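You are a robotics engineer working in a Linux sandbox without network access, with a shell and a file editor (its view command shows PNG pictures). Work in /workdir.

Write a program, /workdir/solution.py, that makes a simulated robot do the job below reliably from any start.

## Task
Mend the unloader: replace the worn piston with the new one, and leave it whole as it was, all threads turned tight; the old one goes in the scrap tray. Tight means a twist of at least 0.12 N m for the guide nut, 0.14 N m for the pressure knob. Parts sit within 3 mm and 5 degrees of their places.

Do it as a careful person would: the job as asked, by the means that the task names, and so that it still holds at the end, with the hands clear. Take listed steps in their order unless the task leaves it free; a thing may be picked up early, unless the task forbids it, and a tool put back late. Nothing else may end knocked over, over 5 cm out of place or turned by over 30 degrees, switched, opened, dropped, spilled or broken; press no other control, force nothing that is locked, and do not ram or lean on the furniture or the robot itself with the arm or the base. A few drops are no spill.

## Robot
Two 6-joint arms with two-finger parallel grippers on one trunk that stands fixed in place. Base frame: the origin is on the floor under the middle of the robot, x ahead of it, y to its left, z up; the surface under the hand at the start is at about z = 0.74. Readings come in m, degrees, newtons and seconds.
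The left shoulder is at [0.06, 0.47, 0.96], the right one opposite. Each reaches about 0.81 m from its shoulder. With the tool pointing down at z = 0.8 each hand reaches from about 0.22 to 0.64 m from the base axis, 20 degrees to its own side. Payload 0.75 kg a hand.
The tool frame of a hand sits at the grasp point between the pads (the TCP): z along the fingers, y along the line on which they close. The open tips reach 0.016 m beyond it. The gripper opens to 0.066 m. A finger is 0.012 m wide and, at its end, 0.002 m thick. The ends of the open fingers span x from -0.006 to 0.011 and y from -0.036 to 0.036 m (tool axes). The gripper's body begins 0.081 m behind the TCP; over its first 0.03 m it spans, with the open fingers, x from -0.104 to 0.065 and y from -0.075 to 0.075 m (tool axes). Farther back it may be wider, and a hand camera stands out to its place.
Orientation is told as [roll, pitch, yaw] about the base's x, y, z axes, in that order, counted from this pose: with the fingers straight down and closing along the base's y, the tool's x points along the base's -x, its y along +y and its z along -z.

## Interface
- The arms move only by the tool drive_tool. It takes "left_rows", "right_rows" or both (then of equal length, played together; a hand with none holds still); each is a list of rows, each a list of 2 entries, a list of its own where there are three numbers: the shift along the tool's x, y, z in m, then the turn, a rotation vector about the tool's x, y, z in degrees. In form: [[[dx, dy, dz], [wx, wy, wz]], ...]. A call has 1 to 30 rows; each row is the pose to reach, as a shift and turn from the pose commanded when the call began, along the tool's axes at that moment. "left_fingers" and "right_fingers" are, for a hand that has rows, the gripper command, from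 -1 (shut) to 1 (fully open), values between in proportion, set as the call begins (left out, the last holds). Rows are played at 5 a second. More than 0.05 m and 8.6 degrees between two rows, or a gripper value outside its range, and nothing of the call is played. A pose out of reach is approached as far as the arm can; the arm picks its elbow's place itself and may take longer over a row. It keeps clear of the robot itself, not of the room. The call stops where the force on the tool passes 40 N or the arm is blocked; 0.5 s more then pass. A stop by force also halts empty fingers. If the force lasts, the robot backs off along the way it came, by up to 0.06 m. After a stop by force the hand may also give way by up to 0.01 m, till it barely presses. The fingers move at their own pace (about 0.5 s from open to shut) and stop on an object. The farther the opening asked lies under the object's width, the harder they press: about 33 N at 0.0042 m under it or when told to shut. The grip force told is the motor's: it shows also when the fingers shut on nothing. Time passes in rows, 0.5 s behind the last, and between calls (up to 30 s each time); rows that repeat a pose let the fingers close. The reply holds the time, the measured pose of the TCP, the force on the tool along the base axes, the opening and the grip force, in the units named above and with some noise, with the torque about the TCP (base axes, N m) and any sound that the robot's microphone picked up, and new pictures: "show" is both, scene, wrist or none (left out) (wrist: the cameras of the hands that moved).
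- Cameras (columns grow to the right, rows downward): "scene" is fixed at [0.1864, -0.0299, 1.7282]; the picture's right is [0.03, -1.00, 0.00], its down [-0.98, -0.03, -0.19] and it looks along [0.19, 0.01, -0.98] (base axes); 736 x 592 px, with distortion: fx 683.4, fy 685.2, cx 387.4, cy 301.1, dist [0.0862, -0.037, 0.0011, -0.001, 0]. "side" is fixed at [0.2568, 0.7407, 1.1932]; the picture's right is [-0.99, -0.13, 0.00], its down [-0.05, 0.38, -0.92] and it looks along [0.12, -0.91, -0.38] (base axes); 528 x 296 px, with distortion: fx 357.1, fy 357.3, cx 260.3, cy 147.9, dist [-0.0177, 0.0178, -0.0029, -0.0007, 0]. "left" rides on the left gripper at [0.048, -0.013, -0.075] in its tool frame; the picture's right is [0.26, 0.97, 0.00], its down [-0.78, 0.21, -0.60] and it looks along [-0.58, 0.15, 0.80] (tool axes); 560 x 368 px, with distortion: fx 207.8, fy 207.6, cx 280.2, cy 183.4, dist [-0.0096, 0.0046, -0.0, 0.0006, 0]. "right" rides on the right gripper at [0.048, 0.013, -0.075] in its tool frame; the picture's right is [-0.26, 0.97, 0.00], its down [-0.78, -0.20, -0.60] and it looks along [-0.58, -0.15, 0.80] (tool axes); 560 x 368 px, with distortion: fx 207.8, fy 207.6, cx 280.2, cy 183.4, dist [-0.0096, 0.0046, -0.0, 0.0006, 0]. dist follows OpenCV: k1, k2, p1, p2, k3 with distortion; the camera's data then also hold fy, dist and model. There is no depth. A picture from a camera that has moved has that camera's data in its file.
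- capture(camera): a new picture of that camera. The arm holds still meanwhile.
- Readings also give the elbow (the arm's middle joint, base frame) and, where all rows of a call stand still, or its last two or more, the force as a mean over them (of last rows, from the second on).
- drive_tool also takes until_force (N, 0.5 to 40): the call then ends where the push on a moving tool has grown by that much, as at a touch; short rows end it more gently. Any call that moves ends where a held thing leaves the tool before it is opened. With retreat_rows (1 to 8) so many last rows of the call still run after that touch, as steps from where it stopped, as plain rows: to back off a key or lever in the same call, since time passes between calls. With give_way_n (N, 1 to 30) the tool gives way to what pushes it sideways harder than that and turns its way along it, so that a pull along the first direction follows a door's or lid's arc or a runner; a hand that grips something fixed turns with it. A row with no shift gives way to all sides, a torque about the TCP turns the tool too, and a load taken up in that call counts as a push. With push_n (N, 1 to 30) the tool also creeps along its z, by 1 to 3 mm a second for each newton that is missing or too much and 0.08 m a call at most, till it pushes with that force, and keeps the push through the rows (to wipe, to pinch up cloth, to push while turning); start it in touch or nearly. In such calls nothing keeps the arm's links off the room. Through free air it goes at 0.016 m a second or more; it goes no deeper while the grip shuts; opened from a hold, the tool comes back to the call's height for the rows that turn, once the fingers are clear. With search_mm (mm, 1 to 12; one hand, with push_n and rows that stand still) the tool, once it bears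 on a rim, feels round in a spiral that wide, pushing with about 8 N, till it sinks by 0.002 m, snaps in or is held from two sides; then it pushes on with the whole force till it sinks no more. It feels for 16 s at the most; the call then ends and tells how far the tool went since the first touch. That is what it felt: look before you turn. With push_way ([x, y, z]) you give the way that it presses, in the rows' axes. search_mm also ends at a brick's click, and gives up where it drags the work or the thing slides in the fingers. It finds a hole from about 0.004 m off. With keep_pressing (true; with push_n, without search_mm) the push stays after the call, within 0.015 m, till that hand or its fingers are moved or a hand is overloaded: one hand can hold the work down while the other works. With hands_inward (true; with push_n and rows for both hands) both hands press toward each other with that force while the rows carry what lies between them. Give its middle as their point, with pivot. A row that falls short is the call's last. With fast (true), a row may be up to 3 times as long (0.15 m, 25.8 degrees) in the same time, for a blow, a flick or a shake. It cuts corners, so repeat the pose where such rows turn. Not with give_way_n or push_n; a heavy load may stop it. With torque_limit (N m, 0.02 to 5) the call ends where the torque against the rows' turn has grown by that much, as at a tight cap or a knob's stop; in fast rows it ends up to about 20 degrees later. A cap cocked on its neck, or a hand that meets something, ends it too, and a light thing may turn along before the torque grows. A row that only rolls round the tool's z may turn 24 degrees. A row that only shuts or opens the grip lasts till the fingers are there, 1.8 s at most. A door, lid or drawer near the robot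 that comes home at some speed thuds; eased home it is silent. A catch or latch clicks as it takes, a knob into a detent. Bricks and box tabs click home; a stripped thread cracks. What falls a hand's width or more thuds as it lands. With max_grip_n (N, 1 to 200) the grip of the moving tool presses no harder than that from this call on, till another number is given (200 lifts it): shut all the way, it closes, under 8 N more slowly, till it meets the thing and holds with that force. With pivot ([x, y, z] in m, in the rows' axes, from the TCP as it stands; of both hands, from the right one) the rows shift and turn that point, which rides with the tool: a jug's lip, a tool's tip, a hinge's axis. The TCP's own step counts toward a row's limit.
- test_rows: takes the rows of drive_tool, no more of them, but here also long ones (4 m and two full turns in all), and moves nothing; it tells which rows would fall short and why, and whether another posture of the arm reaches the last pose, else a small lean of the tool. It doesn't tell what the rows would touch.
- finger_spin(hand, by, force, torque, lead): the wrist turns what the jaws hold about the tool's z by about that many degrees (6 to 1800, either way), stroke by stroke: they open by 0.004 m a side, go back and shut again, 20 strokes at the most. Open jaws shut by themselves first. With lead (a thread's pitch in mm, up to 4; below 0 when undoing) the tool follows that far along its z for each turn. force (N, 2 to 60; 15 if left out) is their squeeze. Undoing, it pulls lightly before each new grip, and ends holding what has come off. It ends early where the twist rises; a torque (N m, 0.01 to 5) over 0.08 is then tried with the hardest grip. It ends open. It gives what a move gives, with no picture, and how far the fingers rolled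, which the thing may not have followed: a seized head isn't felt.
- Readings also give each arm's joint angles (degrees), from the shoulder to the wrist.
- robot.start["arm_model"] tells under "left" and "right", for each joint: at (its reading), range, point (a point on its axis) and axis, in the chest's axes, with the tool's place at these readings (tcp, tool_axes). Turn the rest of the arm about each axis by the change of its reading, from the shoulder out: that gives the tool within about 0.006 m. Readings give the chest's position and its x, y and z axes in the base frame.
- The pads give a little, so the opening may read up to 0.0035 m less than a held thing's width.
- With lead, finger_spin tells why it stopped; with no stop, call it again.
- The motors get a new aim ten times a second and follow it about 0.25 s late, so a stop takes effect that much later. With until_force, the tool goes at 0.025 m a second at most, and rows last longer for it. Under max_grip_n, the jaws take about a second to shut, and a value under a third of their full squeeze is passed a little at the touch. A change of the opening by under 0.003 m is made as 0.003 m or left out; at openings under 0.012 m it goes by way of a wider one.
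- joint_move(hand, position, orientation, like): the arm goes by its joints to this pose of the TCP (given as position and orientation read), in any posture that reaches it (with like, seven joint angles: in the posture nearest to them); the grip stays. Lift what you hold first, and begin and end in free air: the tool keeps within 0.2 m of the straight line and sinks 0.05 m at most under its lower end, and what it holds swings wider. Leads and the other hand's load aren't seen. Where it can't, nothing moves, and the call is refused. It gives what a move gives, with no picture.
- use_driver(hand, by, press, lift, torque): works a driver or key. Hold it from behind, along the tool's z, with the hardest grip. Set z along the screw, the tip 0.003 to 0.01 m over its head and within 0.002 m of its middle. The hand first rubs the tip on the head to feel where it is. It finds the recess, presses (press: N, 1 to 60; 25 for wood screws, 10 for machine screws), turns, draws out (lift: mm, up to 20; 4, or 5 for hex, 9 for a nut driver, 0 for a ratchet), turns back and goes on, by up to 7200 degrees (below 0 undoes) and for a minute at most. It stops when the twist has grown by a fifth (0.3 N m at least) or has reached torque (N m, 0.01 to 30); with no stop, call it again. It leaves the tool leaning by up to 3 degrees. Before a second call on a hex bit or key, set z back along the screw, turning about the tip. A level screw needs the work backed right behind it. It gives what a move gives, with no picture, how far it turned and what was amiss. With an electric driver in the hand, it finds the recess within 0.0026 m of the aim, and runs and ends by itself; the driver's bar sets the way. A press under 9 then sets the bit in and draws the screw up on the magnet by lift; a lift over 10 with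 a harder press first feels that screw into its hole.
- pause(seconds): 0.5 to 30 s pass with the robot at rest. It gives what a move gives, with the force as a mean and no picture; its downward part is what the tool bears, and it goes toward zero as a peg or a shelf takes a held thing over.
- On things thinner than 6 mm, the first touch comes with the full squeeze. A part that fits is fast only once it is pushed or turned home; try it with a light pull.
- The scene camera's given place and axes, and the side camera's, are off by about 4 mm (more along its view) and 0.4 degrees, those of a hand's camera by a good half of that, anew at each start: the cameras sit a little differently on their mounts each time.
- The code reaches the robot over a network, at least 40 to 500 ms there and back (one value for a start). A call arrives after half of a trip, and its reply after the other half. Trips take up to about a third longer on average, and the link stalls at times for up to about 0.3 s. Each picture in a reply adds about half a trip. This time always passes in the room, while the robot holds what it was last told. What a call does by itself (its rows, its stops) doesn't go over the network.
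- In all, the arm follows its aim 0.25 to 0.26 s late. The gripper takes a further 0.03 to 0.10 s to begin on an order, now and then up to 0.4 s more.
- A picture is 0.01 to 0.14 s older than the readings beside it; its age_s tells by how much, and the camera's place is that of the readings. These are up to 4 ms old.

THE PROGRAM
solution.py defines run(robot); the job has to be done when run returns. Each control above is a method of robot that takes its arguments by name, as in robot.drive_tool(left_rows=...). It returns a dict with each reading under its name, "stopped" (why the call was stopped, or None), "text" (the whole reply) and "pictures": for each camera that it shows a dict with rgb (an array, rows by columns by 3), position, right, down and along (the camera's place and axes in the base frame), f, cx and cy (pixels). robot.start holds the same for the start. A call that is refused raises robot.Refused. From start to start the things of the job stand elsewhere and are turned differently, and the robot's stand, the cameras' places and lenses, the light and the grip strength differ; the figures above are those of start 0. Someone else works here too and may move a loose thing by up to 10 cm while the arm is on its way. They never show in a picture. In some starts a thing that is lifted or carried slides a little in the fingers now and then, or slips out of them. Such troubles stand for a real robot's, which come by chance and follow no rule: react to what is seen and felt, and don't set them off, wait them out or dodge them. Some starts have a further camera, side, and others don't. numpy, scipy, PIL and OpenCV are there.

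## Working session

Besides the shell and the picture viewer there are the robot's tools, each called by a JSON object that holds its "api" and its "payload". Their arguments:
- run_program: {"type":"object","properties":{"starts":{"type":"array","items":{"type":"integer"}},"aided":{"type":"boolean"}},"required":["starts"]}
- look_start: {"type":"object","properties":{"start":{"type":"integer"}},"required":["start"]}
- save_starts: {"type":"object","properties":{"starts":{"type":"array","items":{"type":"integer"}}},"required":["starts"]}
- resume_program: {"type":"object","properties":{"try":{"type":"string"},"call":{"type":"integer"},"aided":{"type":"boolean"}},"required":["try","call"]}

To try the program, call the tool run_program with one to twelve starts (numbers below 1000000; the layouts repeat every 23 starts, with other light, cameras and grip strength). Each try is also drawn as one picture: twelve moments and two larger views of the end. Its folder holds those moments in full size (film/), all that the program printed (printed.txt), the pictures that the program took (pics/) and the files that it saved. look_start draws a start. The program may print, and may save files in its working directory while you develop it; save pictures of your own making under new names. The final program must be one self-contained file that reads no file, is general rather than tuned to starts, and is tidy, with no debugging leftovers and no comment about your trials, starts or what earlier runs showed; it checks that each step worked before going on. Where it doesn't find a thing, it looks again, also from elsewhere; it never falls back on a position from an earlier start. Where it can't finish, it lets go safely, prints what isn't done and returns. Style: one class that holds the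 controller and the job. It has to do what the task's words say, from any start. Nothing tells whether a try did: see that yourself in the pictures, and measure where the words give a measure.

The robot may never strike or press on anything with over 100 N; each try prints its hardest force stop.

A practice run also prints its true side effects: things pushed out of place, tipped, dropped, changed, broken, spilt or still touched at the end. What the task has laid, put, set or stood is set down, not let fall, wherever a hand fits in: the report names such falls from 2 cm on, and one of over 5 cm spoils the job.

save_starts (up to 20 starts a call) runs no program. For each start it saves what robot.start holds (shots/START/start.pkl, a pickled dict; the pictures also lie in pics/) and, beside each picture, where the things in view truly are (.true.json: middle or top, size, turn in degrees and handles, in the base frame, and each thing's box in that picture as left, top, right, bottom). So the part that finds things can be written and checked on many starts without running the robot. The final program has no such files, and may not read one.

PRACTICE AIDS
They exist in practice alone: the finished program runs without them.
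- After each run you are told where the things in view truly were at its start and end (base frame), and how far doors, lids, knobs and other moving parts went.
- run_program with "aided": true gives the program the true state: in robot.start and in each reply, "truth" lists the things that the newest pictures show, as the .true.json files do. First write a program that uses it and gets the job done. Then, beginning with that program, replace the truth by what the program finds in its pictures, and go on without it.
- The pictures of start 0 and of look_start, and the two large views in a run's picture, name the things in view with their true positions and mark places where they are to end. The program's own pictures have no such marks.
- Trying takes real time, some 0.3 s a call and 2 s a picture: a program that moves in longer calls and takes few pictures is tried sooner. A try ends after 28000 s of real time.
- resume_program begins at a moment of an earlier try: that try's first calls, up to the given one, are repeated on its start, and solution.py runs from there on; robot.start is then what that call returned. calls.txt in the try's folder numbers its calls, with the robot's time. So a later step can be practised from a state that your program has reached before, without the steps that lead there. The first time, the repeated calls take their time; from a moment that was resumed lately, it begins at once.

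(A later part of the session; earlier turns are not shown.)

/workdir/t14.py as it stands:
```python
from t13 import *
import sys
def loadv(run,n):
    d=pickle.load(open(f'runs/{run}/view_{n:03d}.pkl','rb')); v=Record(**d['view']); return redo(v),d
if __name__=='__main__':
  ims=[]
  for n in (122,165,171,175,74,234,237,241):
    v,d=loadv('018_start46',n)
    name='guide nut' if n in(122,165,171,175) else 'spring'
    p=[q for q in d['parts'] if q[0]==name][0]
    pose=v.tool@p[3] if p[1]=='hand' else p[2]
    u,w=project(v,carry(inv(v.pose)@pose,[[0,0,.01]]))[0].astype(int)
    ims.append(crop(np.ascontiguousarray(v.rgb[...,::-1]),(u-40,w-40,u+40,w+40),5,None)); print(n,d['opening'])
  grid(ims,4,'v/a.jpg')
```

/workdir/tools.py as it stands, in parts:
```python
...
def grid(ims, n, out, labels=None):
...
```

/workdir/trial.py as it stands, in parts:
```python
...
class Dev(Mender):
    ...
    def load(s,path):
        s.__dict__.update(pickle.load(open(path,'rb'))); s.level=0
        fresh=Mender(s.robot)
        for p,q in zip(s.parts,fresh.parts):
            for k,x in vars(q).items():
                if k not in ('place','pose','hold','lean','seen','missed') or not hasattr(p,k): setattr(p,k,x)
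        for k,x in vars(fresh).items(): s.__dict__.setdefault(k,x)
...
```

{"api": "run_program", "payload": {"starts": [2,5,8,10,13,14,16,17,18,20,3,19], "aided": true}}

```text
start 2: the program ran to its end; ended at 138 s after 74 calls; force stops 0; side effects: none; picture: runs/022_start2/film.png
truly, at the start (base frame, m): new piston middle [0.411, -0.188, 0.772], turned 72.0 degrees; pressure knob middle [0.44, 0.03, 0.825], turned -90.0 degrees; scrap tray top [0.352, 0.17, 0.744], turned -65.0 degrees; piston collar middle [0.38, -0.135, 0.747], turned -90.0 degrees; scrap tray middle [0.352, 0.17, 0.753], turned -65.0 degrees; brush strip middle [0.41, -0.312, 0.758], turned 0.0 degrees; brush strip middle [0.41, -0.362, 0.758], turned 0.0 degrees; leaflet middle [0.628, 0.109, 0.873], turned -84.0 degrees; brush strip middle [0.41, -0.412, 0.758], turned 0.0 degrees; brush strip middle [0.41, -0.462, 0.758], turned 0.0 degrees
truly, at the end (base frame, m): new piston middle [0.327, 0.025, 0.772], turned 93.0 degrees; pressure knob middle [0.44, 0.03, 0.825], turned -90.0 degrees; scrap tray top [0.352, 0.17, 0.744], turned -65.0 degrees; scrap tray middle [0.352, 0.17, 0.753], turned -65.0 degrees; piston collar middle [0.38, -0.135, 0.747], turned -90.0 degrees; leaflet middle [0.628, 0.109, 0.873], turned -84.0 degrees; brush strip middle [0.41, -0.412, 0.758], turned 0.0 degrees; brush strip middle [0.41, -0.462, 0.758], turned 0.0 degrees; brush strip middle [0.41, -0.362, 0.758], turned 0.0 degrees; brush strip middle [0.41, -0.312, 0.758], turned 0.0 degrees

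start 5: the program ran to its end; ended at 121 s after 70 calls; force stops 0; side effects: none; picture: runs/022_start5/film.png
truly, at the start (base frame, m): new piston middle [0.303, -0.115, 0.772], turned 38.0 degrees; pressure knob middle [0.44, 0.03, 0.825], turned -90.0 degrees; scrap tray top [0.402, 0.218, 0.744], turned -119.0 degrees; scrap tray middle [0.402, 0.218, 0.753], turned -119.0 degrees; piston collar middle [0.38, -0.135, 0.747], turned -90.0 degrees; brush strip middle [0.41, -0.312, 0.758], turned 0.0 degrees; brush strip middle [0.41, -0.362, 0.758], turned 0.0 degrees
truly, at the end (base frame, m): new piston middle [0.326, 0.097, 0.772], turned 47.0 degrees; pressure knob middle [0.44, 0.03, 0.825], turned -90.0 degrees; scrap tray top [0.402, 0.218, 0.744], turned -119.0 degrees; scrap tray middle [0.402, 0.218, 0.753], turned -119.0 degrees; piston collar middle [0.38, -0.135, 0.747], turned -90.0 degrees; brush strip middle [0.41, -0.412, 0.758], turned 0.0 degrees; brush strip middle [0.41, -0.462, 0.758], turned 0.0 degrees; brush strip middle [0.41, -0.362, 0.758], turned 0.0 degrees; brush strip middle [0.41, -0.312, 0.758], turned 0.0 degrees; leaflet middle [0.649, -0.046, 0.873], turned -85.0 degrees
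trouble the new piston slipped out of the fingers

start 8: the program ran to its end; ended at 161 s after 84 calls; force stops 0; side effects: none; picture: runs/022_start8/film.png
truly, at the start (base frame, m): new piston middle [0.497, 0.045, 0.772], turned -107.0 degrees; pressure knob middle [0.44, -0.07, 0.825], turned -90.0 degrees; scrap tray top [0.371, 0.113, 0.744], turned -126.0 degrees; scrap tray middle [0.371, 0.113, 0.753], turned -126.0 degrees; piston collar middle [0.38, -0.235, 0.747], turned -90.0 degrees; brush strip middle [0.41, -0.412, 0.758], turned 0.0 degrees; leaflet middle [0.695, -0.068, 0.873], turned -99.0 degrees; brush strip middle [0.41, -0.462, 0.758], turned 0.0 degrees
truly, at the end (base frame, m): new piston middle [0.327, -0.069, 0.772], turned -121.0 degrees; pressure knob middle [0.44, -0.07, 0.825], turned -90.0 degrees; scrap tray top [0.371, 0.113, 0.744], turned -126.0 degrees; piston collar middle [0.38, -0.235, 0.747], turned -90.0 degrees; scrap tray middle [0.371, 0.113, 0.753], turned -126.0 degrees; brush strip middle [0.41, -0.412, 0.758], turned 0.0 degrees; leaflet middle [0.695, -0.068, 0.873], turned -99.0 degrees; brush strip middle [0.41, -0.462, 0.758], turned 0.0 degrees
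The new piston is not where the hand can get it; looking again.

start 10: the program ran to its end; ended at 178 s after 88 calls; force stops 0; side effects: none; picture: runs/022_start10/film.png
truly, at the start (base frame, m): new piston middle [0.493, -0.006, 0.772], turned -130.0 degrees; pressure knob middle [0.49, 0.13, 0.825], turned -90.0 degrees; scrap tray top [0.359, 0.293, 0.744], turned -93.0 degrees; piston collar middle [0.43, -0.035, 0.747], turned -90.0 degrees; brush strip middle [0.46, -0.212, 0.758], turned 0.0 degrees; brush strip middle [0.46, -0.262, 0.758], turned 0.0 degrees; scrap tray middle [0.359, 0.293, 0.753], turned -93.0 degrees; brush strip middle [0.46, -0.312, 0.758], turned 0.0 degrees
truly, at the end (base frame, m): new piston middle [0.363, 0.145, 0.748], turned -136.0 degrees; pressure knob middle [0.49, 0.13, 0.825], turned -90.0 degrees; scrap tray top [0.359, 0.293, 0.744], turned -93.0 degrees; scrap tray middle [0.359, 0.293, 0.753], turned -93.0 degrees; brush strip middle [0.46, -0.362, 0.758], turned 0.0 degrees; brush strip middle [0.46, -0.312, 0.758], turned 0.0 degrees; brush strip middle [0.46, -0.262, 0.758], turned 0.0 degrees; brush strip middle [0.46, -0.212, 0.758], turned 0.0 degrees
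Something is in the way of the new piston; looking again.
Something is in the way of the new piston; looking again.
Something is in the way of the new piston; looking again.
Something is in the way of the new piston; looking again.
trouble the new piston is not where it was
The new piston is not where it was; looking again.
The new piston is not where it was; looking again.
END RuntimeError('no hand can take the new piston to the table')

start 13: the program ran to its end; ended at 266 s after 128 calls; force stops 0; side effects: ul piston on the floor; picture: runs/022_start13/film.png
truly, at the start (base frame, m): new piston middle [0.462, -0.115, 0.772], turned 54.0 degrees; pressure knob middle [0.44, 0.03, 0.825], turned -90.0 degrees; scrap tray top [0.373, 0.205, 0.744], turned -74.0 degrees; scrap tray middle [0.373, 0.205, 0.753], turned -74.0 degrees; piston collar middle [0.38, -0.135, 0.747], turned -90.0 degrees; brush strip middle [0.41, -0.312, 0.758], turned 0.0 degrees; leaflet middle [0.644, -0.077, 0.873], turned -84.0 degrees; brush strip middle [0.41, -0.362, 0.758], turned 0.0 degrees
truly, at the end (base frame, m): new piston middle [0.308, 0.005, 0.008], turned 128.0 degrees; pressure knob middle [0.44, 0.03, 0.825], turned -90.0 degrees; scrap tray top [0.373, 0.205, 0.744], turned -74.0 degrees; brush strip middle [0.41, -0.412, 0.758], turned 0.0 degrees; brush strip middle [0.41, -0.462, 0.758], turned 0.0 degrees; brush strip middle [0.41, -0.362, 0.758], turned 0.0 degrees; brush strip middle [0.41, -0.312, 0.758], turned 0.0 degrees; scrap tray middle [0.373, 0.205, 0.753], turned -74.0 degrees; piston collar middle [0.38, -0.135, 0.747], turned -90.0 degrees
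trouble the new piston slipped out of the fingers
The new piston is not where it was; looking again.
The new piston is not where it was; looking again.
The new piston is not where it was; looking again.
The new piston is not where it was; looking again.
The new piston is not where it was; looking again.
The new piston is not where it was; looking again.
The new piston is not where it was; looking again.
The new piston is not where it was; looking again.
END RuntimeError('the new piston did not get to the table')

start 14: the program ran to its end; ended at 113 s after 64 calls; force stops 0; side effects: none; picture: runs/022_start14/film.png
truly, at the start (base frame, m): new piston middle [0.284, -0.103, 0.772], turned 59.0 degrees; pressure knob middle [0.44, 0.08, 0.825], turned -90.0 degrees; scrap tray top [0.414, 0.28, 0.744], turned -88.0 degrees; piston collar middle [0.38, -0.085, 0.747], turned -90.0 degrees; scrap tray middle [0.414, 0.28, 0.753], turned -88.0 degrees; brush strip middle [0.41, -0.262, 0.758], turned 0.0 degrees; brush strip middle [0.41, -0.312, 0.758], turned 0.0 degrees; brush strip middle [0.41, -0.362, 0.758], turned 0.0 degrees; leaflet middle [0.659, 0.008, 0.873], turned -106.0 degrees; brush strip middle [0.41, -0.412, 0.758], turned 0.0 degrees
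truly, at the end (base frame, m): new piston middle [0.325, 0.08, 0.772], turned 71.0 degrees; pressure knob middle [0.44, 0.08, 0.825], turned -90.0 degrees; scrap tray top [0.414, 0.28, 0.744], turned -88.0 degrees; piston collar middle [0.38, -0.085, 0.747], turned -90.0 degrees; scrap tray middle [0.414, 0.28, 0.753], turned -88.0 degrees; brush strip middle [0.41, -0.412, 0.758], turned 0.0 degrees; brush strip middle [0.41, -0.362, 0.758], turned 0.0 degrees; leaflet middle [0.659, 0.008, 0.873], turned -106.0 degrees; brush strip middle [0.41, -0.312, 0.758], turned 0.0 degrees; brush strip middle [0.41, -0.262, 0.758], turned 0.0 degrees

start 16: the program ran to its end; ended at 105 s after 63 calls; force stops 0; side effects: none; picture: runs/022_start16/film.png
truly, at the start (base frame, m): new piston middle [0.431, 0.056, 0.772], turned -154.0 degrees; pressure knob middle [0.44, 0.13, 0.825], turned -90.0 degrees; scrap tray top [0.359, 0.281, 0.744], turned -68.0 degrees; piston collar middle [0.38, -0.035, 0.747], turned -90.0 degrees; brush strip middle [0.41, -0.212, 0.758], turned 0.0 degrees; brush strip middle [0.41, -0.262, 0.758], turned 0.0 degrees; scrap tray middle [0.359, 0.281, 0.753], turned -68.0 degrees; brush strip middle [0.41, -0.312, 0.758], turned 0.0 degrees; brush strip middle [0.41, -0.362, 0.758], turned 0.0 degrees; leaflet middle [0.7, 0.215, 0.873], turned -91.0 degrees
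truly, at the end (base frame, m): new piston middle [0.324, 0.131, 0.772], turned -157.0 degrees; pressure knob middle [0.44, 0.13, 0.825], turned -90.0 degrees; scrap tray top [0.359, 0.281, 0.744], turned -68.0 degrees; scrap tray middle [0.359, 0.281, 0.753], turned -68.0 degrees; piston collar middle [0.38, -0.035, 0.747], turned -90.0 degrees; brush strip middle [0.41, -0.362, 0.758], turned 0.0 degrees; brush strip middle [0.41, -0.312, 0.758], turned 0.0 degrees; brush strip middle [0.41, -0.212, 0.758], turned 0.0 degrees; brush strip middle [0.41, -0.262, 0.758], turned 0.0 degrees; leaflet middle [0.7, 0.215, 0.873], turned -91.0 degrees

start 17: the program ran to its end; ended at 106 s after 63 calls; force stops 0; side effects: none; picture: runs/022_start17/film.png
truly, at the start (base frame, m): new piston middle [0.429, -0.144, 0.772], turned 11.0 degrees; pressure knob middle [0.44, -0.07, 0.825], turned -90.0 degrees; scrap tray top [0.391, 0.135, 0.744], turned -87.0 degrees; scrap tray middle [0.391, 0.135, 0.753], turned -87.0 degrees; piston collar middle [0.38, -0.235, 0.747], turned -90.0 degrees; brush strip middle [0.41, -0.412, 0.758], turned 0.0 degrees; brush strip middle [0.41, -0.462, 0.758], turned 0.0 degrees; brush strip middle [0.41, -0.512, 0.758], turned 0.0 degrees; brush strip middle [0.41, -0.562, 0.758], turned 0.0 degrees
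truly, at the end (base frame, m): new piston middle [0.326, -0.07, 0.772], turned 26.0 degrees; pressure knob middle [0.44, -0.07, 0.825], turned -90.0 degrees; scrap tray top [0.391, 0.135, 0.744], turned -87.0 degrees; piston collar middle [0.38, -0.235, 0.747], turned -90.0 degrees; scrap tray middle [0.391, 0.135, 0.753], turned -87.0 degrees; brush strip middle [0.41, -0.412, 0.758], turned 0.0 degrees; brush strip middle [0.41, -0.462, 0.758], turned 0.0 degrees; leaflet middle [0.749, -0.132, 0.873], turned -81.0 degrees; brush strip middle [0.41, -0.512, 0.758], turned 0.0 degrees

start 18: the program ran to its end; ended at 115 s after 68 calls; force stops 0; side effects: none; picture: runs/022_start18/film.png
truly, at the start (base frame, m): new piston middle [0.454, 0.001, 0.772], turned 120.0 degrees; pressure knob middle [0.44, 0.08, 0.825], turned -90.0 degrees; scrap tray top [0.422, 0.298, 0.744], turned -72.0 degrees; piston collar middle [0.38, -0.085, 0.747], turned -90.0 degrees; brush strip middle [0.41, -0.262, 0.758], turned 0.0 degrees; scrap tray middle [0.422, 0.298, 0.753], turned -72.0 degrees; leaflet middle [0.615, -0.022, 0.873], turned -90.0 degrees; brush strip middle [0.41, -0.312, 0.758], turned 0.0 degrees; brush strip middle [0.41, -0.362, 0.758], turned 0.0 degrees; brush strip middle [0.41, -0.412, 0.758], turned 0.0 degrees
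truly, at the end (base frame, m): new piston middle [0.327, 0.079, 0.772], turned 72.0 degrees; pressure knob middle [0.44, 0.08, 0.825], turned -90.0 degrees; scrap tray top [0.422, 0.298, 0.744], turned -72.0 degrees; piston collar middle [0.38, -0.085, 0.747], turned -90.0 degrees; scrap tray middle [0.422, 0.298, 0.753], turned -72.0 degrees; leaflet middle [0.615, -0.022, 0.873], turned -90.0 degrees; brush strip middle [0.41, -0.412, 0.758], turned 0.0 degrees; brush strip middle [0.41, -0.362, 0.758], turned 0.0 degrees; brush strip middle [0.41, -0.312, 0.758], turned 0.0 degrees; brush strip middle [0.41, -0.262, 0.758], turned 0.0 degrees

start 20: the program ran to its end; ended at 137 s after 74 calls; force stops 0; side effects: none; picture: runs/022_start20/film.png
truly, at the start (base frame, m): new piston middle [0.425, -0.181, 0.772], turned 72.0 degrees; pressure knob middle [0.49, 0.08, 0.825], turned -90.0 degrees; scrap tray top [0.356, 0.181, 0.744], turned -111.0 degrees; piston collar middle [0.43, -0.085, 0.747], turned -90.0 degrees; scrap tray middle [0.356, 0.181, 0.753], turned -111.0 degrees; brush strip middle [0.46, -0.262, 0.758], turned 0.0 degrees; brush strip middle [0.46, -0.312, 0.758], turned 0.0 degrees; brush strip middle [0.46, -0.362, 0.758], turned 0.0 degrees
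truly, at the end (base frame, m): new piston middle [0.377, 0.043, 0.772], turned 92.0 degrees; pressure knob middle [0.49, 0.08, 0.825], turned -90.0 degrees; piston collar middle [0.43, -0.085, 0.747], turned -90.0 degrees; scrap tray middle [0.356, 0.181, 0.753], turned -111.0 degrees; brush strip middle [0.46, -0.262, 0.758], turned 0.0 degrees; brush strip middle [0.46, -0.412, 0.758], turned 0.0 degrees; brush strip middle [0.46, -0.362, 0.758], turned 0.0 degrees; brush strip middle [0.46, -0.312, 0.758], turned 0.0 degrees; leaflet middle [0.754, -0.014, 0.873], turned -72.0 degrees

start 3: the program ran to its end; ended at 149 s after 79 calls; force stops 0; side effects: none; picture: runs/022_start3/film.png
truly, at the start (base frame, m): new piston middle [0.276, -0.168, 0.772], turned 15.0 degrees; pressure knob middle [0.44, -0.02, 0.825], turned -90.0 degrees; scrap tray top [0.375, 0.133, 0.744], turned -98.0 degrees; scrap tray middle [0.375, 0.133, 0.753], turned -98.0 degrees; piston collar middle [0.38, -0.185, 0.747], turned -90.0 degrees; brush strip middle [0.41, -0.362, 0.758], turned 0.0 degrees; leaflet middle [0.638, -0.08, 0.873], turned -93.0 degrees; brush strip middle [0.41, -0.412, 0.758], turned 0.0 degrees; brush strip middle [0.41, -0.462, 0.758], turned 0.0 degrees
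truly, at the end (base frame, m): new piston middle [0.461, -0.146, 0.772], turned 6.0 degrees; pressure knob middle [0.44, -0.02, 0.825], turned -90.0 degrees; scrap tray top [0.375, 0.133, 0.744], turned -98.0 degrees; piston collar middle [0.38, -0.185, 0.747], turned -90.0 degrees; leaflet middle [0.638, -0.08, 0.873], turned -93.0 degrees; brush strip middle [0.41, -0.362, 0.758], turned 0.0 degrees; brush strip middle [0.41, -0.412, 0.758], turned 0.0 degrees; scrap tray middle [0.375, 0.133, 0.753], turned -98.0 degrees; brush strip middle [0.41, -0.462, 0.758], turned 0.0 degrees; brush strip middle [0.41, -0.512, 0.758], turned 0.0 degrees
The new piston slipped out of the fingers; looking again.
trouble the new piston slipped out of the fingers

start 19: the program ran to its end; ended at 137 s after 63 calls; force stops 0; side effects: none; picture: runs/022_start19/film.png
truly, at the start (base frame, m): new piston middle [0.481, -0.195, 0.772], turned -149.0 degrees; pressure knob middle [0.49, -0.07, 0.825], turned -90.0 degrees; scrap tray top [0.474, 0.121, 0.744], turned -81.0 degrees; piston collar middle [0.43, -0.235, 0.747], turned -90.0 degrees; scrap tray middle [0.474, 0.121, 0.753], turned -81.0 degrees; brush strip middle [0.46, -0.412, 0.758], turned 0.0 degrees
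truly, at the end (base frame, m): new piston middle [0.376, -0.071, 0.772], turned -131.0 degrees; pressure knob middle [0.49, -0.07, 0.825], turned -90.0 degrees; scrap tray top [0.474, 0.121, 0.744], turned -81.0 degrees; piston collar middle [0.43, -0.235, 0.747], turned -90.0 degrees; scrap tray middle [0.474, 0.121, 0.753], turned -81.0 degrees; leaflet middle [0.711, -0.065, 0.873], turned -82.0 degrees; brush strip middle [0.46, -0.412, 0.758], turned 0.0 degrees; brush strip middle [0.46, -0.462, 0.758], turned 0.0 degrees; brush strip middle [0.46, -0.512, 0.758], turned 0.0 degrees
```

```bash
cd /workdir; cat > lg.sh <<'E'
#!/bin/bash
# usage lg.sh run from to
awk -v a=${2:-0} -v b=${3:-9999} '{n=$1; gsub(/\[/,"",n); if (n+0>=a && n+0<=b) print}' runs/$1/dev.txt | grep -v -E "${4:-travel|settle|regrip|sight_valve| put | bring \(| > |plan}" | sed -E 's/tilt \[[^]]*\] //; s/ j6 [-0-9]+ el [0-9]+//; s/ +/ /g; s/ Mz [-.0-9]+//' | cut -c1-${5:-190}
E
chmod +x lg.sh; for s in 5 3; do echo == $s; ./lg.sh 022_start$s 4; done; echo == 10; ./lg.sh 022_start10 4 62
```

```text
== 5
[15 38s] locate (1) est [-137. -144. -0.] yaw 0 tilt 0.0 true [-137. -145.] yaw 38.0 tilt 0 z [ 0. 64.]
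[19 43s] check_hold (1) = fit n70 0.65 x[-0.9 -0.7 -0. -0. -0. -0. ] est [-137.6 -143.3 -0. ] yaw -67 tilt 0.0 true [-136. -144.] yaw 38.0 tilt 1 z [ 0. 64.]
[20 45s] pick (7) tcp [-137.6 -140.8 84.7] yaw -67 open 8.9/33N Fz -1
[25 53s] check_hold (1) = fit n76 0.72 x[ 0.9 0.1 -1.1 -0.2 -1.1 -0. ] est [-115.9 -10.7 44.3] yaw -59 tilt 1.2 true [-115. -10.] yaw 46.0 tilt 1 z [ 45. 109.]
[27 57s] sink (1) = 0.0003 tcp [-116.2 -7.1 58.7] yaw -59 open 8.9/32N Fz -1
[30 60s] locate (1) est [-115.2 -8. -0. ] yaw -59 tilt 0.0 true [-115. -8.] yaw 46.0 tilt 0 z [ 0. 64.]
[35 66s] check_hold (1) = fit n48 0.65 x[-1.1 -0.7 -0.1 0. -0. -0. ] est [-116.3 -7.5 -0.1] yaw -59 tilt 0.0 true [-115. -8.] yaw 46.0 tilt 1 z [ 0. 64.]
[36 68s] pick (8) tcp [-115. -8.3 84.2] yaw -59 open 8.9/33N Fz -1
[39 72s] check_hold (1) = fit n44 0.61 x[ 0.4 -0.1 -0.3 -0.2 -0.8 -0. ] est [-57.8 -2. 77.3] yaw -59 tilt 0.5 true [-56. -2.] yaw 46.0 tilt 1 z [ 77. 142.]
[42 77s] check_hold (1) = fit n46 0.63 x[-0.1 0.1 -0.1 -0. 0.2 -0. ] est [-115.9 -7.6 45.8] yaw -59 tilt 0.1 true [-115. -8.] yaw 46.0 tilt 1 z [ 46. 110.]
[44 81s] sink (1) = 0.0014 tcp [-113.3 -9.2 59. ] yaw -59 open 8.9/33N Fz 1
[47 84s] locate (1) est [-113.6 -7.8 -0. ] yaw -59 tilt 0.0 true [-114. -8.] yaw 46.0 tilt 0 z [ 0. 64.]
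[50 87s] check_hold (1) = fit n42 0.59 x[-0.2 -0.8 -0.1 0. -0. -0. ] est [-114.2 -7.9 -0.1] yaw -59 tilt 0.0 true [-113. -9.] yaw 46.0 tilt 1 z [ 0. 64.]
[51 87s] >> drive_tool stopped in row 5 (left hand): the held thing left the tool; the commanded pose is now the measured one
[51 89s] !! pick LookupError('the new piston slipped out of the fingers') tcp [-113.4 -7.7 88.1] yaw -59 open 0.0/26N Fz -0
[53 94s] survey valve [445.2 31. ] -0.1 tray [-36.5 189.7 -0. ] true [-38. 188.] yaw -119.0 tilt 0 z [ 0. 26.] [('pressure knob', '[0. 0.] yaw -90.0 tilt 0 z [ 52. 118.]'), ('new piston', '[
[53 94s] search (0) est [-115.2 -7. -0. ] yaw -0 tilt 0.0 true [-113. -8.] yaw 42.0 tilt 0 z [ 0. 64.]
[55 100s] locate (1) est [-113.2 -7.3 -0. ] yaw -0 tilt 0.0 true [-113. -8.] yaw 42.0 tilt 0 z [ 0. 64.]
[62 108s] check_hold (1) = fit n44 0.60 x[-1.5 -0.7 -0.1 0. -0. -0. ] est [-114.6 -6.4 -0.1] yaw -59 tilt 0.0 true [-114. -7.] yaw 43.0 tilt 1 z [ 0. 64.]
[63 110s] pick (10) tcp [-113. -7. 87.4] yaw -59 open 8.9/33N Fz -2
[67 116s] check_hold (1) = fit n48 0.68 x[ 0.3 0.1 -0.4 0. -0.6 -0. ] est [-114. 67.1 45.7] yaw -54 tilt 0.6 true [-113. 67.] yaw 47.0 tilt 0 z [ 46. 110.]
[69 120s] sink (1) = -0.0002 tcp [-113.2 66.2 58.2] yaw -54 open 8.9/33N Fz 2
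[70 121s] end real 171
== 3
[15 39s] locate (1) est [-165.2 -146.9 -0. ] yaw -0 tilt 0.0 true [-164. -148.] yaw 15.0 tilt 0 z [ 0. 64.]
[18 43s] check_hold (1) = fit n54 0.87 x[ 0.1 -0.8 -0.1 0. -0. 0. ] est [-164.4 -147.4 -0.1] yaw 54 tilt 0.0 true [-164. -148.] yaw 15.0 tilt 0 z [ 0. 64.]
[19 43s] >> drive_tool stopped in row 7 (right hand): the held thing left the tool; the commanded pose is now the measured one
[19 45s] !! pick LookupError('the new piston slipped out of the fingers') tcp [-165.9 -148.5 86.5] yaw 54 open 0.0/25N Fz 1
[21 50s] survey valve [443.2 -21.1] -0.4 tray [-62.7 153.6 -0. ] true [-65. 153.] yaw -98.0 tilt 0 z [ 0. 26.] [('pressure knob', '[0. 0.] yaw -90.0 tilt 0 z [ 52. 118.]'), ('new piston', '[
[21 50s] search (0) est [-167.2 -146.9 -0. ] yaw -0 tilt 0.0 true [-166. -150.] yaw 21.0 tilt 0 z [ 0. 64.]
[23 54s] locate (1) est [-166.8 -148.8 -0. ] yaw 0 tilt 0.0 true [-166. -150.] yaw 21.0 tilt 0 z [ 0. 64.]
[29 62s] check_hold (1) = fit n54 0.87 x[ 0.7 -0.8 -0.1 0. -0. -0. ] est [-165.6 -148.8 -0.1] yaw 54 tilt 0.0 true [-166. -150.] yaw 21.0 tilt 0 z [ 0. 64.]
[30 65s] pick (9) tcp [-166.9 -149.7 87. ] yaw 54 open 8.7/33N Fz -2
[34 72s] check_hold (1) = fit n57 0.93 x[ 0.3 0. -0.2 0. -0.7 -0. ] est [-115.2 -0.7 44.7] yaw 59 tilt 0.6 true [-116. -1.] yaw 26.0 tilt 0 z [ 46. 110.]
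[36 76s] sink (1) = -0.0011 tcp [-116.3 -0.4 56.8] yaw 59 open 8.7/33N Fz 0
[39 80s] locate (1) est [-117.5 -0.9 -0. ] yaw 59 tilt 0.0 true [-117. -1.] yaw 26.0 tilt 0 z [ 0. 64.]
[44 87s] check_hold (1) = fit n48 0.79 x[ 0.7 -0.8 0. 0. -0. 0. ] est [-116.3 -0.8 0. ] yaw 59 tilt 0.0 true [-117. -1.] yaw 26.0 tilt 0 z [ 0. 64.]
[45 89s] pick (8) tcp [-118.6 -2.6 84.6] yaw 59 open 8.7/33N Fz -2
[48 93s] check_hold (1) = fit n51 0.88 x[ 0.4 0. -0.6 -0.1 -0.8 -0. ] est [-57.6 -2. 78.2] yaw 60 tilt 0.4 true [-59. -3.] yaw 26.0 tilt 0 z [ 79. 143.]
[51 98s] check_hold (1) = fit n55 0.90 x[ 0. -0.1 -0.3 -0.1 -0.1 -0. ] est [-114.3 -1.5 46.4] yaw 59 tilt 0.2 true [-115. -2.] yaw 26.0 tilt 1 z [ 47. 111.]
[54 104s] sink (2) = -0.0006 tcp [-116.3 -0.3 58.3] yaw 59 open 8.7/33N Fz 3
[57 108s] locate (1) est [-117.5 -1.7 -0. ] yaw 59 tilt 0.0 true [-117. -2.] yaw 26.0 tilt 0 z [ 0. 64.]
[61 113s] check_hold (1) = fit n53 0.87 x[-0.1 -0.9 -0. -0. -0. 0. ] est [-117.2 -2. -0. ] yaw 60 tilt 0.0 true [-118. -2.] yaw 26.0 tilt 1 z [ 0. 64.]
[62 113s] >> drive_tool stopped in row 7 (right hand): the held thing left the tool; the commanded pose is now the measured one
[62 116s] !! pick LookupError('the new piston slipped out of the fingers') tcp [-119.8 -2.8 84.8] yaw 60 open 0.0/26N Fz 0
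[65 123s] survey valve [443.2 -21.1] -0.4 tray [-62.7 153.6 -0. ] true [-65. 153.] yaw -98.0 tilt 0 z [ 0. 26.] [('pressure knob', '[0. 0.] yaw -90.0 tilt 0 z [ 52. 118.]'), ('new piston', '
[65 123s] search (0) est [-121.2 -2.9 -0. ] yaw -0 tilt 0.0 true [-120. -3.] yaw 27.0 tilt 0 z [ 0. 64.]
[67 129s] locate (1) est [-120.3 -2.4 -0. ] yaw 0 tilt 0.0 true [-120. -3.] yaw 27.0 tilt 0 z [ 0. 64.]
[71 134s] check_hold (1) = fit n48 0.80 x[-0.2 -0.9 0. 0. -0. 0. ] est [-119.8 -2.9 0. ] yaw 59 tilt 0.0 true [-121. -4.] yaw 27.0 tilt 0 z [ 0. 64.]
[72 136s] pick (7) tcp [-121.2 -4. 84.3] yaw 59 open 8.7/33N Fz -2
[76 143s] check_hold (1) = fit n54 0.90 x[-0.2 0.1 1. -0. -0.6 0. ] est [ 20.8 -125.6 47.1] yaw 39 tilt 0.8 true [ 21. -125.] yaw 6.0 tilt 0 z [ 46. 110.]
[78 148s] sink (1) = 0.0012 tcp [ 21. -125.6 56.8] yaw 39 open 8.7/33N Fz 3
[79 149s] end real 194
== 10
[16 39s] locate (1) est [ 4.9 -137.4 -0. ] yaw -0 tilt 0.0 true [ 3. -136.] yaw -130.0 tilt 0 z [ 0. 64.]
[25 50s] check_hold (1) = fit n74 0.69 x[ 0.5 2.1 -0.1 -0. -0. 0. ] est [ 6.3 -135.7 -0.1] yaw -27 tilt 0.0 true [ 4. -135.] yaw -130.0 tilt 1 z [ 0. 64.]
[26 53s] pick (13) tcp [ 1. -135.3 83.9] yaw -27 open 8.8/33N Fz -1
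[30 60s] check_hold (1) = fit n24 0.22 x[-0.3 -0.1 -5.1 0. -0.4 0. ] est [-116.9 1.5 44.9] yaw -46 tilt 0.3 true [-118. 4.] yaw -147.0 tilt 2 z [22. 87.]
[32 64s] sink (1) = 0.0222 tcp [-113.3 -2.8 78.2] yaw -46 open 8.8/33N Fz 13
[35 70s] survey valve [496.6 135.5] 0.4 tray [-130.3 161.7 -0. ] true [-131. 163.] yaw -93.0 tilt 0 z [ 0. 26.] [('pressure knob', '[0. 0.] yaw -90.0 tilt 0 z [ 52. 118.]'), ('new piston', '
[39 79s] check_hold (1) = fit n16 0.15 x[-0.3 -0. -2. 0. -0.5 -0. ] est [-114. -1. 45.3] yaw -46 tilt 0.1 true [-117. 3.] yaw -147.0 tilt 8 z [20. 87.]
[41 83s] sink (1) = 0.0232 tcp [-114.2 -3.9 79.2] yaw -46 open 8.8/33N Fz 14
[44 90s] survey valve [496.6 135.5] 0.4 tray [-130.3 161.7 -0. ] true [-131. 163.] yaw -93.0 tilt 0 z [ 0. 26.] [('pressure knob', '[0. 0.] yaw -90.0 tilt 0 z [ 52. 118.]'), ('new piston', '
[48 98s] check_hold (1) = fit n13 0.12 x[-0.2 0.1 -0.8 -0. -0.2 0. ] est [-115.6 0.6 45.2] yaw -46 tilt 0.1 true [-121. 7.] yaw -148.0 tilt 13 z [20. 87.]
[50 102s] sink (1) = 0.0224 tcp [-113.1 -4.4 78.4] yaw -46 open 8.8/32N Fz 11
[53 109s] survey valve [496.6 135.5] 0.4 tray [-130.3 161.7 -0. ] true [-131. 163.] yaw -93.0 tilt 0 z [ 0. 26.] [('pressure knob', '[0. 0.] yaw -90.0 tilt 0 z [ 52. 118.]'), ('new piston', 
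[56 116s] check_hold (1) = fit n14 0.12 x[-0.2 0.2 -1.2 -0.1 -0.4 0. ] est [-114. -0.9 44.7] yaw -46 tilt 0.0 true [-121. 7.] yaw -147.0 tilt 18 z [21. 88.]
[58 120s] sink (1) = 0.0206 tcp [-113.2 -3.7 76.5] yaw -46 open 8.8/33N Fz 10
[61 127s] survey valve [496.6 135.5] 0.4 tray [-130.3 161.7 -0. ] true [-131. 163.] yaw -93.0 tilt 0 z [ 0. 26.] [('pressure knob', '[0. 0.] yaw -90.0 tilt 0 z [ 52. 118.]'), ('new piston', 
```

```bash
cd /workdir && echo == 13; ./lg.sh 022_start13 4 75 | sed -E "s/survey valve.*tilt 0 z \[ 52. 118.\]'\),/survey/"; grep -n -A12 "survey" runs/022_start13/dev.txt | grep -o "('new piston.*" | head -3; echo == 8; ./lg.sh 022_start8 4 35; echo == 19;  ./lg.sh 022_start19 4 | grep -E "check_hold|locate"; grep -h "stopped" runs/022*/dev.txt | cut -c1-150
```

```text
== 13
[15 40s] locate (1) est [ 19.6 -146.5 -0. ] yaw 0 tilt 0.0 true [ 22. -145.] yaw 54.0 tilt 0 z [ 0. 64.]
[20 47s] check_hold (1) = fit n50 0.77 x[-0.5 -0.4 -0. 0. -0. -0. ] est [ 19.5 -147.1 -0. ] yaw 42 tilt 0.0 true [ 22. -145.] yaw 54.0 tilt 0 z [ 0. 64.]
[21 49s] pick (8) tcp [ 18.3 -147.3 83.6] yaw 41 open 8.6/33N Fz -1
[25 56s] check_hold (1) = fit n54 0.81 x[-0.6 0.4 -0.9 -0.1 -0.4 0. ] est [-113.3 -1.6 42.5] yaw 62 tilt 0.4 true [-112. -1.] yaw 74.0 tilt 0 z [ 41. 105.]
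[28 62s] sink (2) = 0.0017 tcp [-111.9 2.1 59.8] yaw 62 open 8.6/33N Fz 6
[49 111s] locate (1) est [-114. 3.6 -0. ] yaw 62 tilt 0.0 true [-113. 0.] yaw 74.0 tilt 0 z [ 0. 64.]
[53 116s] check_hold (1) = fit n31 0.49 x[ 0. -0.5 -0.1 -0. -0. 0. ] est [-113.7 3.8 -0. ] yaw -59 tilt 0.0 true [-114. 0.] yaw 74.0 tilt 1 z [ 0. 64.]
[54 118s] pick (7) tcp [-114.7 5. 84.5] yaw -59 open 8.6/33N Fz -2
[57 122s] check_hold (1) = fit n37 0.64 x[ 1. -0.9 -2.9 0.3 0.1 0. ] est [-55.9 2.5 74.8] yaw -59 tilt 0.8 true [-56. 2.] yaw 74.0 tilt 1 z [ 78. 142.]
[60 127s] check_hold (1) = fit n43 0.69 x[ 0.1 -0. -0.2 0.2 0.1 0. ] est [-114. -1.3 47.7] yaw -59 tilt 0.2 true [-114. -4.] yaw 73.0 tilt 0 z [ 51. 115.]
[63 133s] sink (2) = -0.0033 tcp [-112.7 1.3 57.2] yaw -59 open 8.6/33N Fz 0
[66 136s] locate (1) est [-115.1 0.6 -0. ] yaw -59 tilt 0.0 true [-113. -3.] yaw 73.0 tilt 0 z [ 0. 64.]
[70 141s] check_hold (1) = fit n27 0.44 x[ 1.5 -0.7 0. 0. -0. 0. ] est [-114.1 1.2 0. ] yaw -59 tilt 0.0 true [-113. -4.] yaw 73.0 tilt 1 z [ 0. 64.]
[71 141s] >> drive_tool stopped in row 7 (left hand): the held thing left the tool; the commanded pose is now the measured one
[71 144s] !! pick LookupError('the new piston slipped out of the fingers') tcp [-114.1 0.1 88. ] yaw -59 open 0.0/26N Fz 0
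[73 149s] survey ('new piston', '[
[73 149s] search (0) est [-103.9 3.3 -0. ] yaw -0 tilt 0.0 true [-78. 14.] yaw 103.0 tilt 86 z [-3. 24.]
('new piston', '[  22. -145.] yaw 54.0 tilt 0 z [ 0. 64.]')]
('new piston', '[-78.  14.] yaw 103.0 tilt 86 z [-3. 24.]')]
('new piston', '[-132.  -25.] yaw 128.0 tilt 95 z [-746. -719.]')]
== 8
[16 39s] locate (1) est [ 58.6 114.4 -0. ] yaw 0 tilt 0.0 true [ 57. 115.] yaw -107.0 tilt 0 z [ 0. 64.]
[16 39s] !! pick LookupError('the new piston is not where the hand can get it') tcp [ 53.9 112.6 96.5] yaw 70 open 26.0/0N Fz -0
[19 47s] survey valve [443.9 -74.8] -0.3 tray [-68.2 185.2 -0. ] true [-69. 183.] yaw -126.0 tilt 0 z [ 0. 26.] [('pressure knob', '[0. 0.] yaw -90.0 tilt 0 z [ 52. 118.]'), ('new piston', '
[32 74s] locate (1) est [ 56.6 116. -0. ] yaw 0 tilt 0.0 true [ 57. 115.] yaw -107.0 tilt 0 z [ 0. 64.]
== 19
[15 44s] locate (1) est [ -10.4 -124.9 -0. ] yaw 0 tilt 0.0 true [ -9. -125.] yaw -149.0 tilt 0 z [ 0. 64.]
[23 58s] check_hold (1) = fit n49 0.77 x[ 0.1 -0.4 0. 0. -0. 0. ] est [ -10.3 -124.9 0. ] yaw 33 tilt 0.0 true [ -9. -124.] yaw -149.0 tilt 1 z [ 0. 64.]
[28 69s] check_hold (1) = fit n55 0.85 x[ 0.5 -0.1 -0.7 -0. -1. -0. ] est [-112.1 -0.3 44.8] yaw 51 tilt 1.1 true [-112. -1.] yaw -131.0 tilt 1 z [ 45. 109.]
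[33 79s] locate (1) est [-113.3 1. -0. ] yaw 51 tilt 0.0 true [-113. 0.] yaw -131.0 tilt 0 z [ 0. 64.]
[36 83s] check_hold (1) = fit n54 0.76 x[ 0. 0. -0. -0. -0. 0.] est [-113.3 1. -0. ] yaw 51 tilt 0.0 true [-113. 0.] yaw -131.0 tilt 1 z [ 0. 64.]
[40 92s] check_hold (1) = fit n49 0.75 x[ 0.4 0. 0.2 0.1 -1.2 0. ] est [-57.1 -1.2 79.1] yaw 51 tilt 0.7 true [-57. -1.] yaw -130.0 tilt 1 z [ 79. 143.]
[43 98s] check_hold (1) = fit n55 0.82 x[-0.1 -0. 1.1 0.1 -0.6 0. ] est [-114.1 -0.4 49.9] yaw 51 tilt 0.7 true [-114. -1.] yaw -131.0 tilt 1 z [ 48. 113.]
[48 107s] locate (1) est [-112.3 1.7 -0. ] yaw 51 tilt 0.0 true [-112. 1.] yaw -131.0 tilt 0 z [ 0. 64.]
[53 115s] check_hold (1) = fit n51 0.72 x[-0.4 0.3 -0. 0. -0. 0. ] est [-112.4 1.3 -0. ] yaw 51 tilt 0.0 true [-112. 1.] yaw -131.0 tilt 0 z [ 0. 64.]
[57 124s] check_hold (1) = fit n50 0.74 x[ 0.3 -0. -0.3 -0. -0.8 -0. ] est [-56.3 0.1 78.2] yaw 51 tilt 0.6 true [-57. 0.] yaw -131.0 tilt 0 z [ 79. 143.]
[60 130s] check_hold (1) = fit n58 0.83 x[-0.1 -0.1 0.4 0. -0.2 0. ] est [-114. 0.2 47.7] yaw 51 tilt 0.3 true [-114. 0.] yaw -131.0 tilt 1 z [ 48. 112.]
[71 141s]     >> drive_tool stopped in row 7 (left hand): the held thing left the tool; the commanded pose is now the measured one
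[19 43s]      >> drive_tool stopped in row 7 (right hand): the held thing left the tool; the commanded pose is now the measured one
[62 113s]     >> drive_tool stopped in row 7 (right hand): the held thing left the tool; the commanded pose is now the measured one
[51 87s]     >> drive_tool stopped in row 5 (left hand): the held thing left the tool; the commanded pose is now the measured one
```

```bash
cd /workdir && ./lg.sh 022_start13 73 84 "survey|regrip| > " ; ls runs/022_start13/view_0[78]*; python - <<'E'
from t14 import *
ims=[]
for n in (70,73,75,77,79):
    try: v,d=loadv('022_start13',n)
    except Exception as e:
        try:
            d=pickle.load(open(f'runs/022_start13/view_{n:03d}.pkl','rb')); v=Record(**d['view'])
        except Exception: continue
    ims.append(np.ascontiguousarray(v.rgb[...,::-1])); print(n,[(t['centre'],t['yaw'],t['tilt']) for t in d['truth'] if t['name']=='new piston' and 'centre' in t])
grid(ims,3,'v/a.jpg')
E
```

```text
[73 149s] search (0) est [-103.9 3.3 -0. ] yaw -0 tilt 0.0 true [-78. 14.] yaw 103.0 tilt 86 z [-3. 24.]
[73 149s] plan (0) = (left 0.0000 table [322. -34. 740.]) tcp [-159.9 396. 308.9] yaw 0 open 0.0/26N Fz -2
[74 155s] travel (1) tcp [-104.4 4.6 89.9] yaw -58 open 25.9/0N Fz 1
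[76 155s] >> drive_tool heard: thud, thud
[76 158s] travel (1) tcp [-123.8 38.3 110.3] yaw -58 open 65.9/0N Fz 1
[77 158s] !! locate LookupError('the new piston is not where it was') tcp [-123.8 38.3 110.3] yaw -58 open 65.9/0N Fz 1
[77 158s] !! pick LookupError('the new piston is not where it was') tcp [-123.8 38.3 110.3] yaw -58 open 65.9/0N Fz 1
[78 163s] travel (1) tcp [-159.9 393.4 307.6] yaw -0 open 65.9/0N Fz -4
[79 163s] search (0) est [ -5.9 -332.7 -0. ] yaw -0 tilt 0.0 true [-132. -25.] yaw 128.0 tilt 95 z [-746. -719.]
[79 163s] plan (0) = (right 0.0000 table [324. 26. 740.]) tcp [-159.9 393.4 307.6] yaw -0 open 65.9/0N Fz -4
[80 168s] travel (1) tcp [ -6. -333.3 92.7] yaw 24 open 25.9/0N Fz -0
[82 170s] travel (1) tcp [ -42.1 -348.6 113.4] yaw 24 open 65.9/0N Fz -1
[83 170s] !! locate LookupError('the new piston is not where it was') tcp [ -42.1 -348.6 113.4] yaw 24 open 65.9/0N Fz -1
[83 170s] !! pick LookupError('the new piston is not where it was') tcp [ -42.1 -348.6 113.4] yaw 24 open 65.9/0N Fz -1
[84 174s] travel (1) tcp [-159.5 -448.2 310. ] yaw -0 open 65.9/0N Fz -0
runs/022_start13/view_070.pkl
runs/022_start13/view_073.pkl
runs/022_start13/view_075.pkl
runs/022_start13/view_077.pkl
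runs/022_start13/view_079.pkl
runs/022_start13/view_081.pkl
runs/022_start13/view_083.pkl
runs/022_start13/view_085.pkl
runs/022_start13/view_087.pkl
70 [([0.327, 0.026, 0.772], 73.0, 1)]
73 [([0.362, 0.044, 0.751], 103.0, 86)]
75 [([0.16, -0.005, 0.443], -63.0, 138)]
77 [([0.308, 0.005, 0.008], 128.0, 95)]
79 [([0.308, 0.005, 0.008], 128.0, 95)]
```

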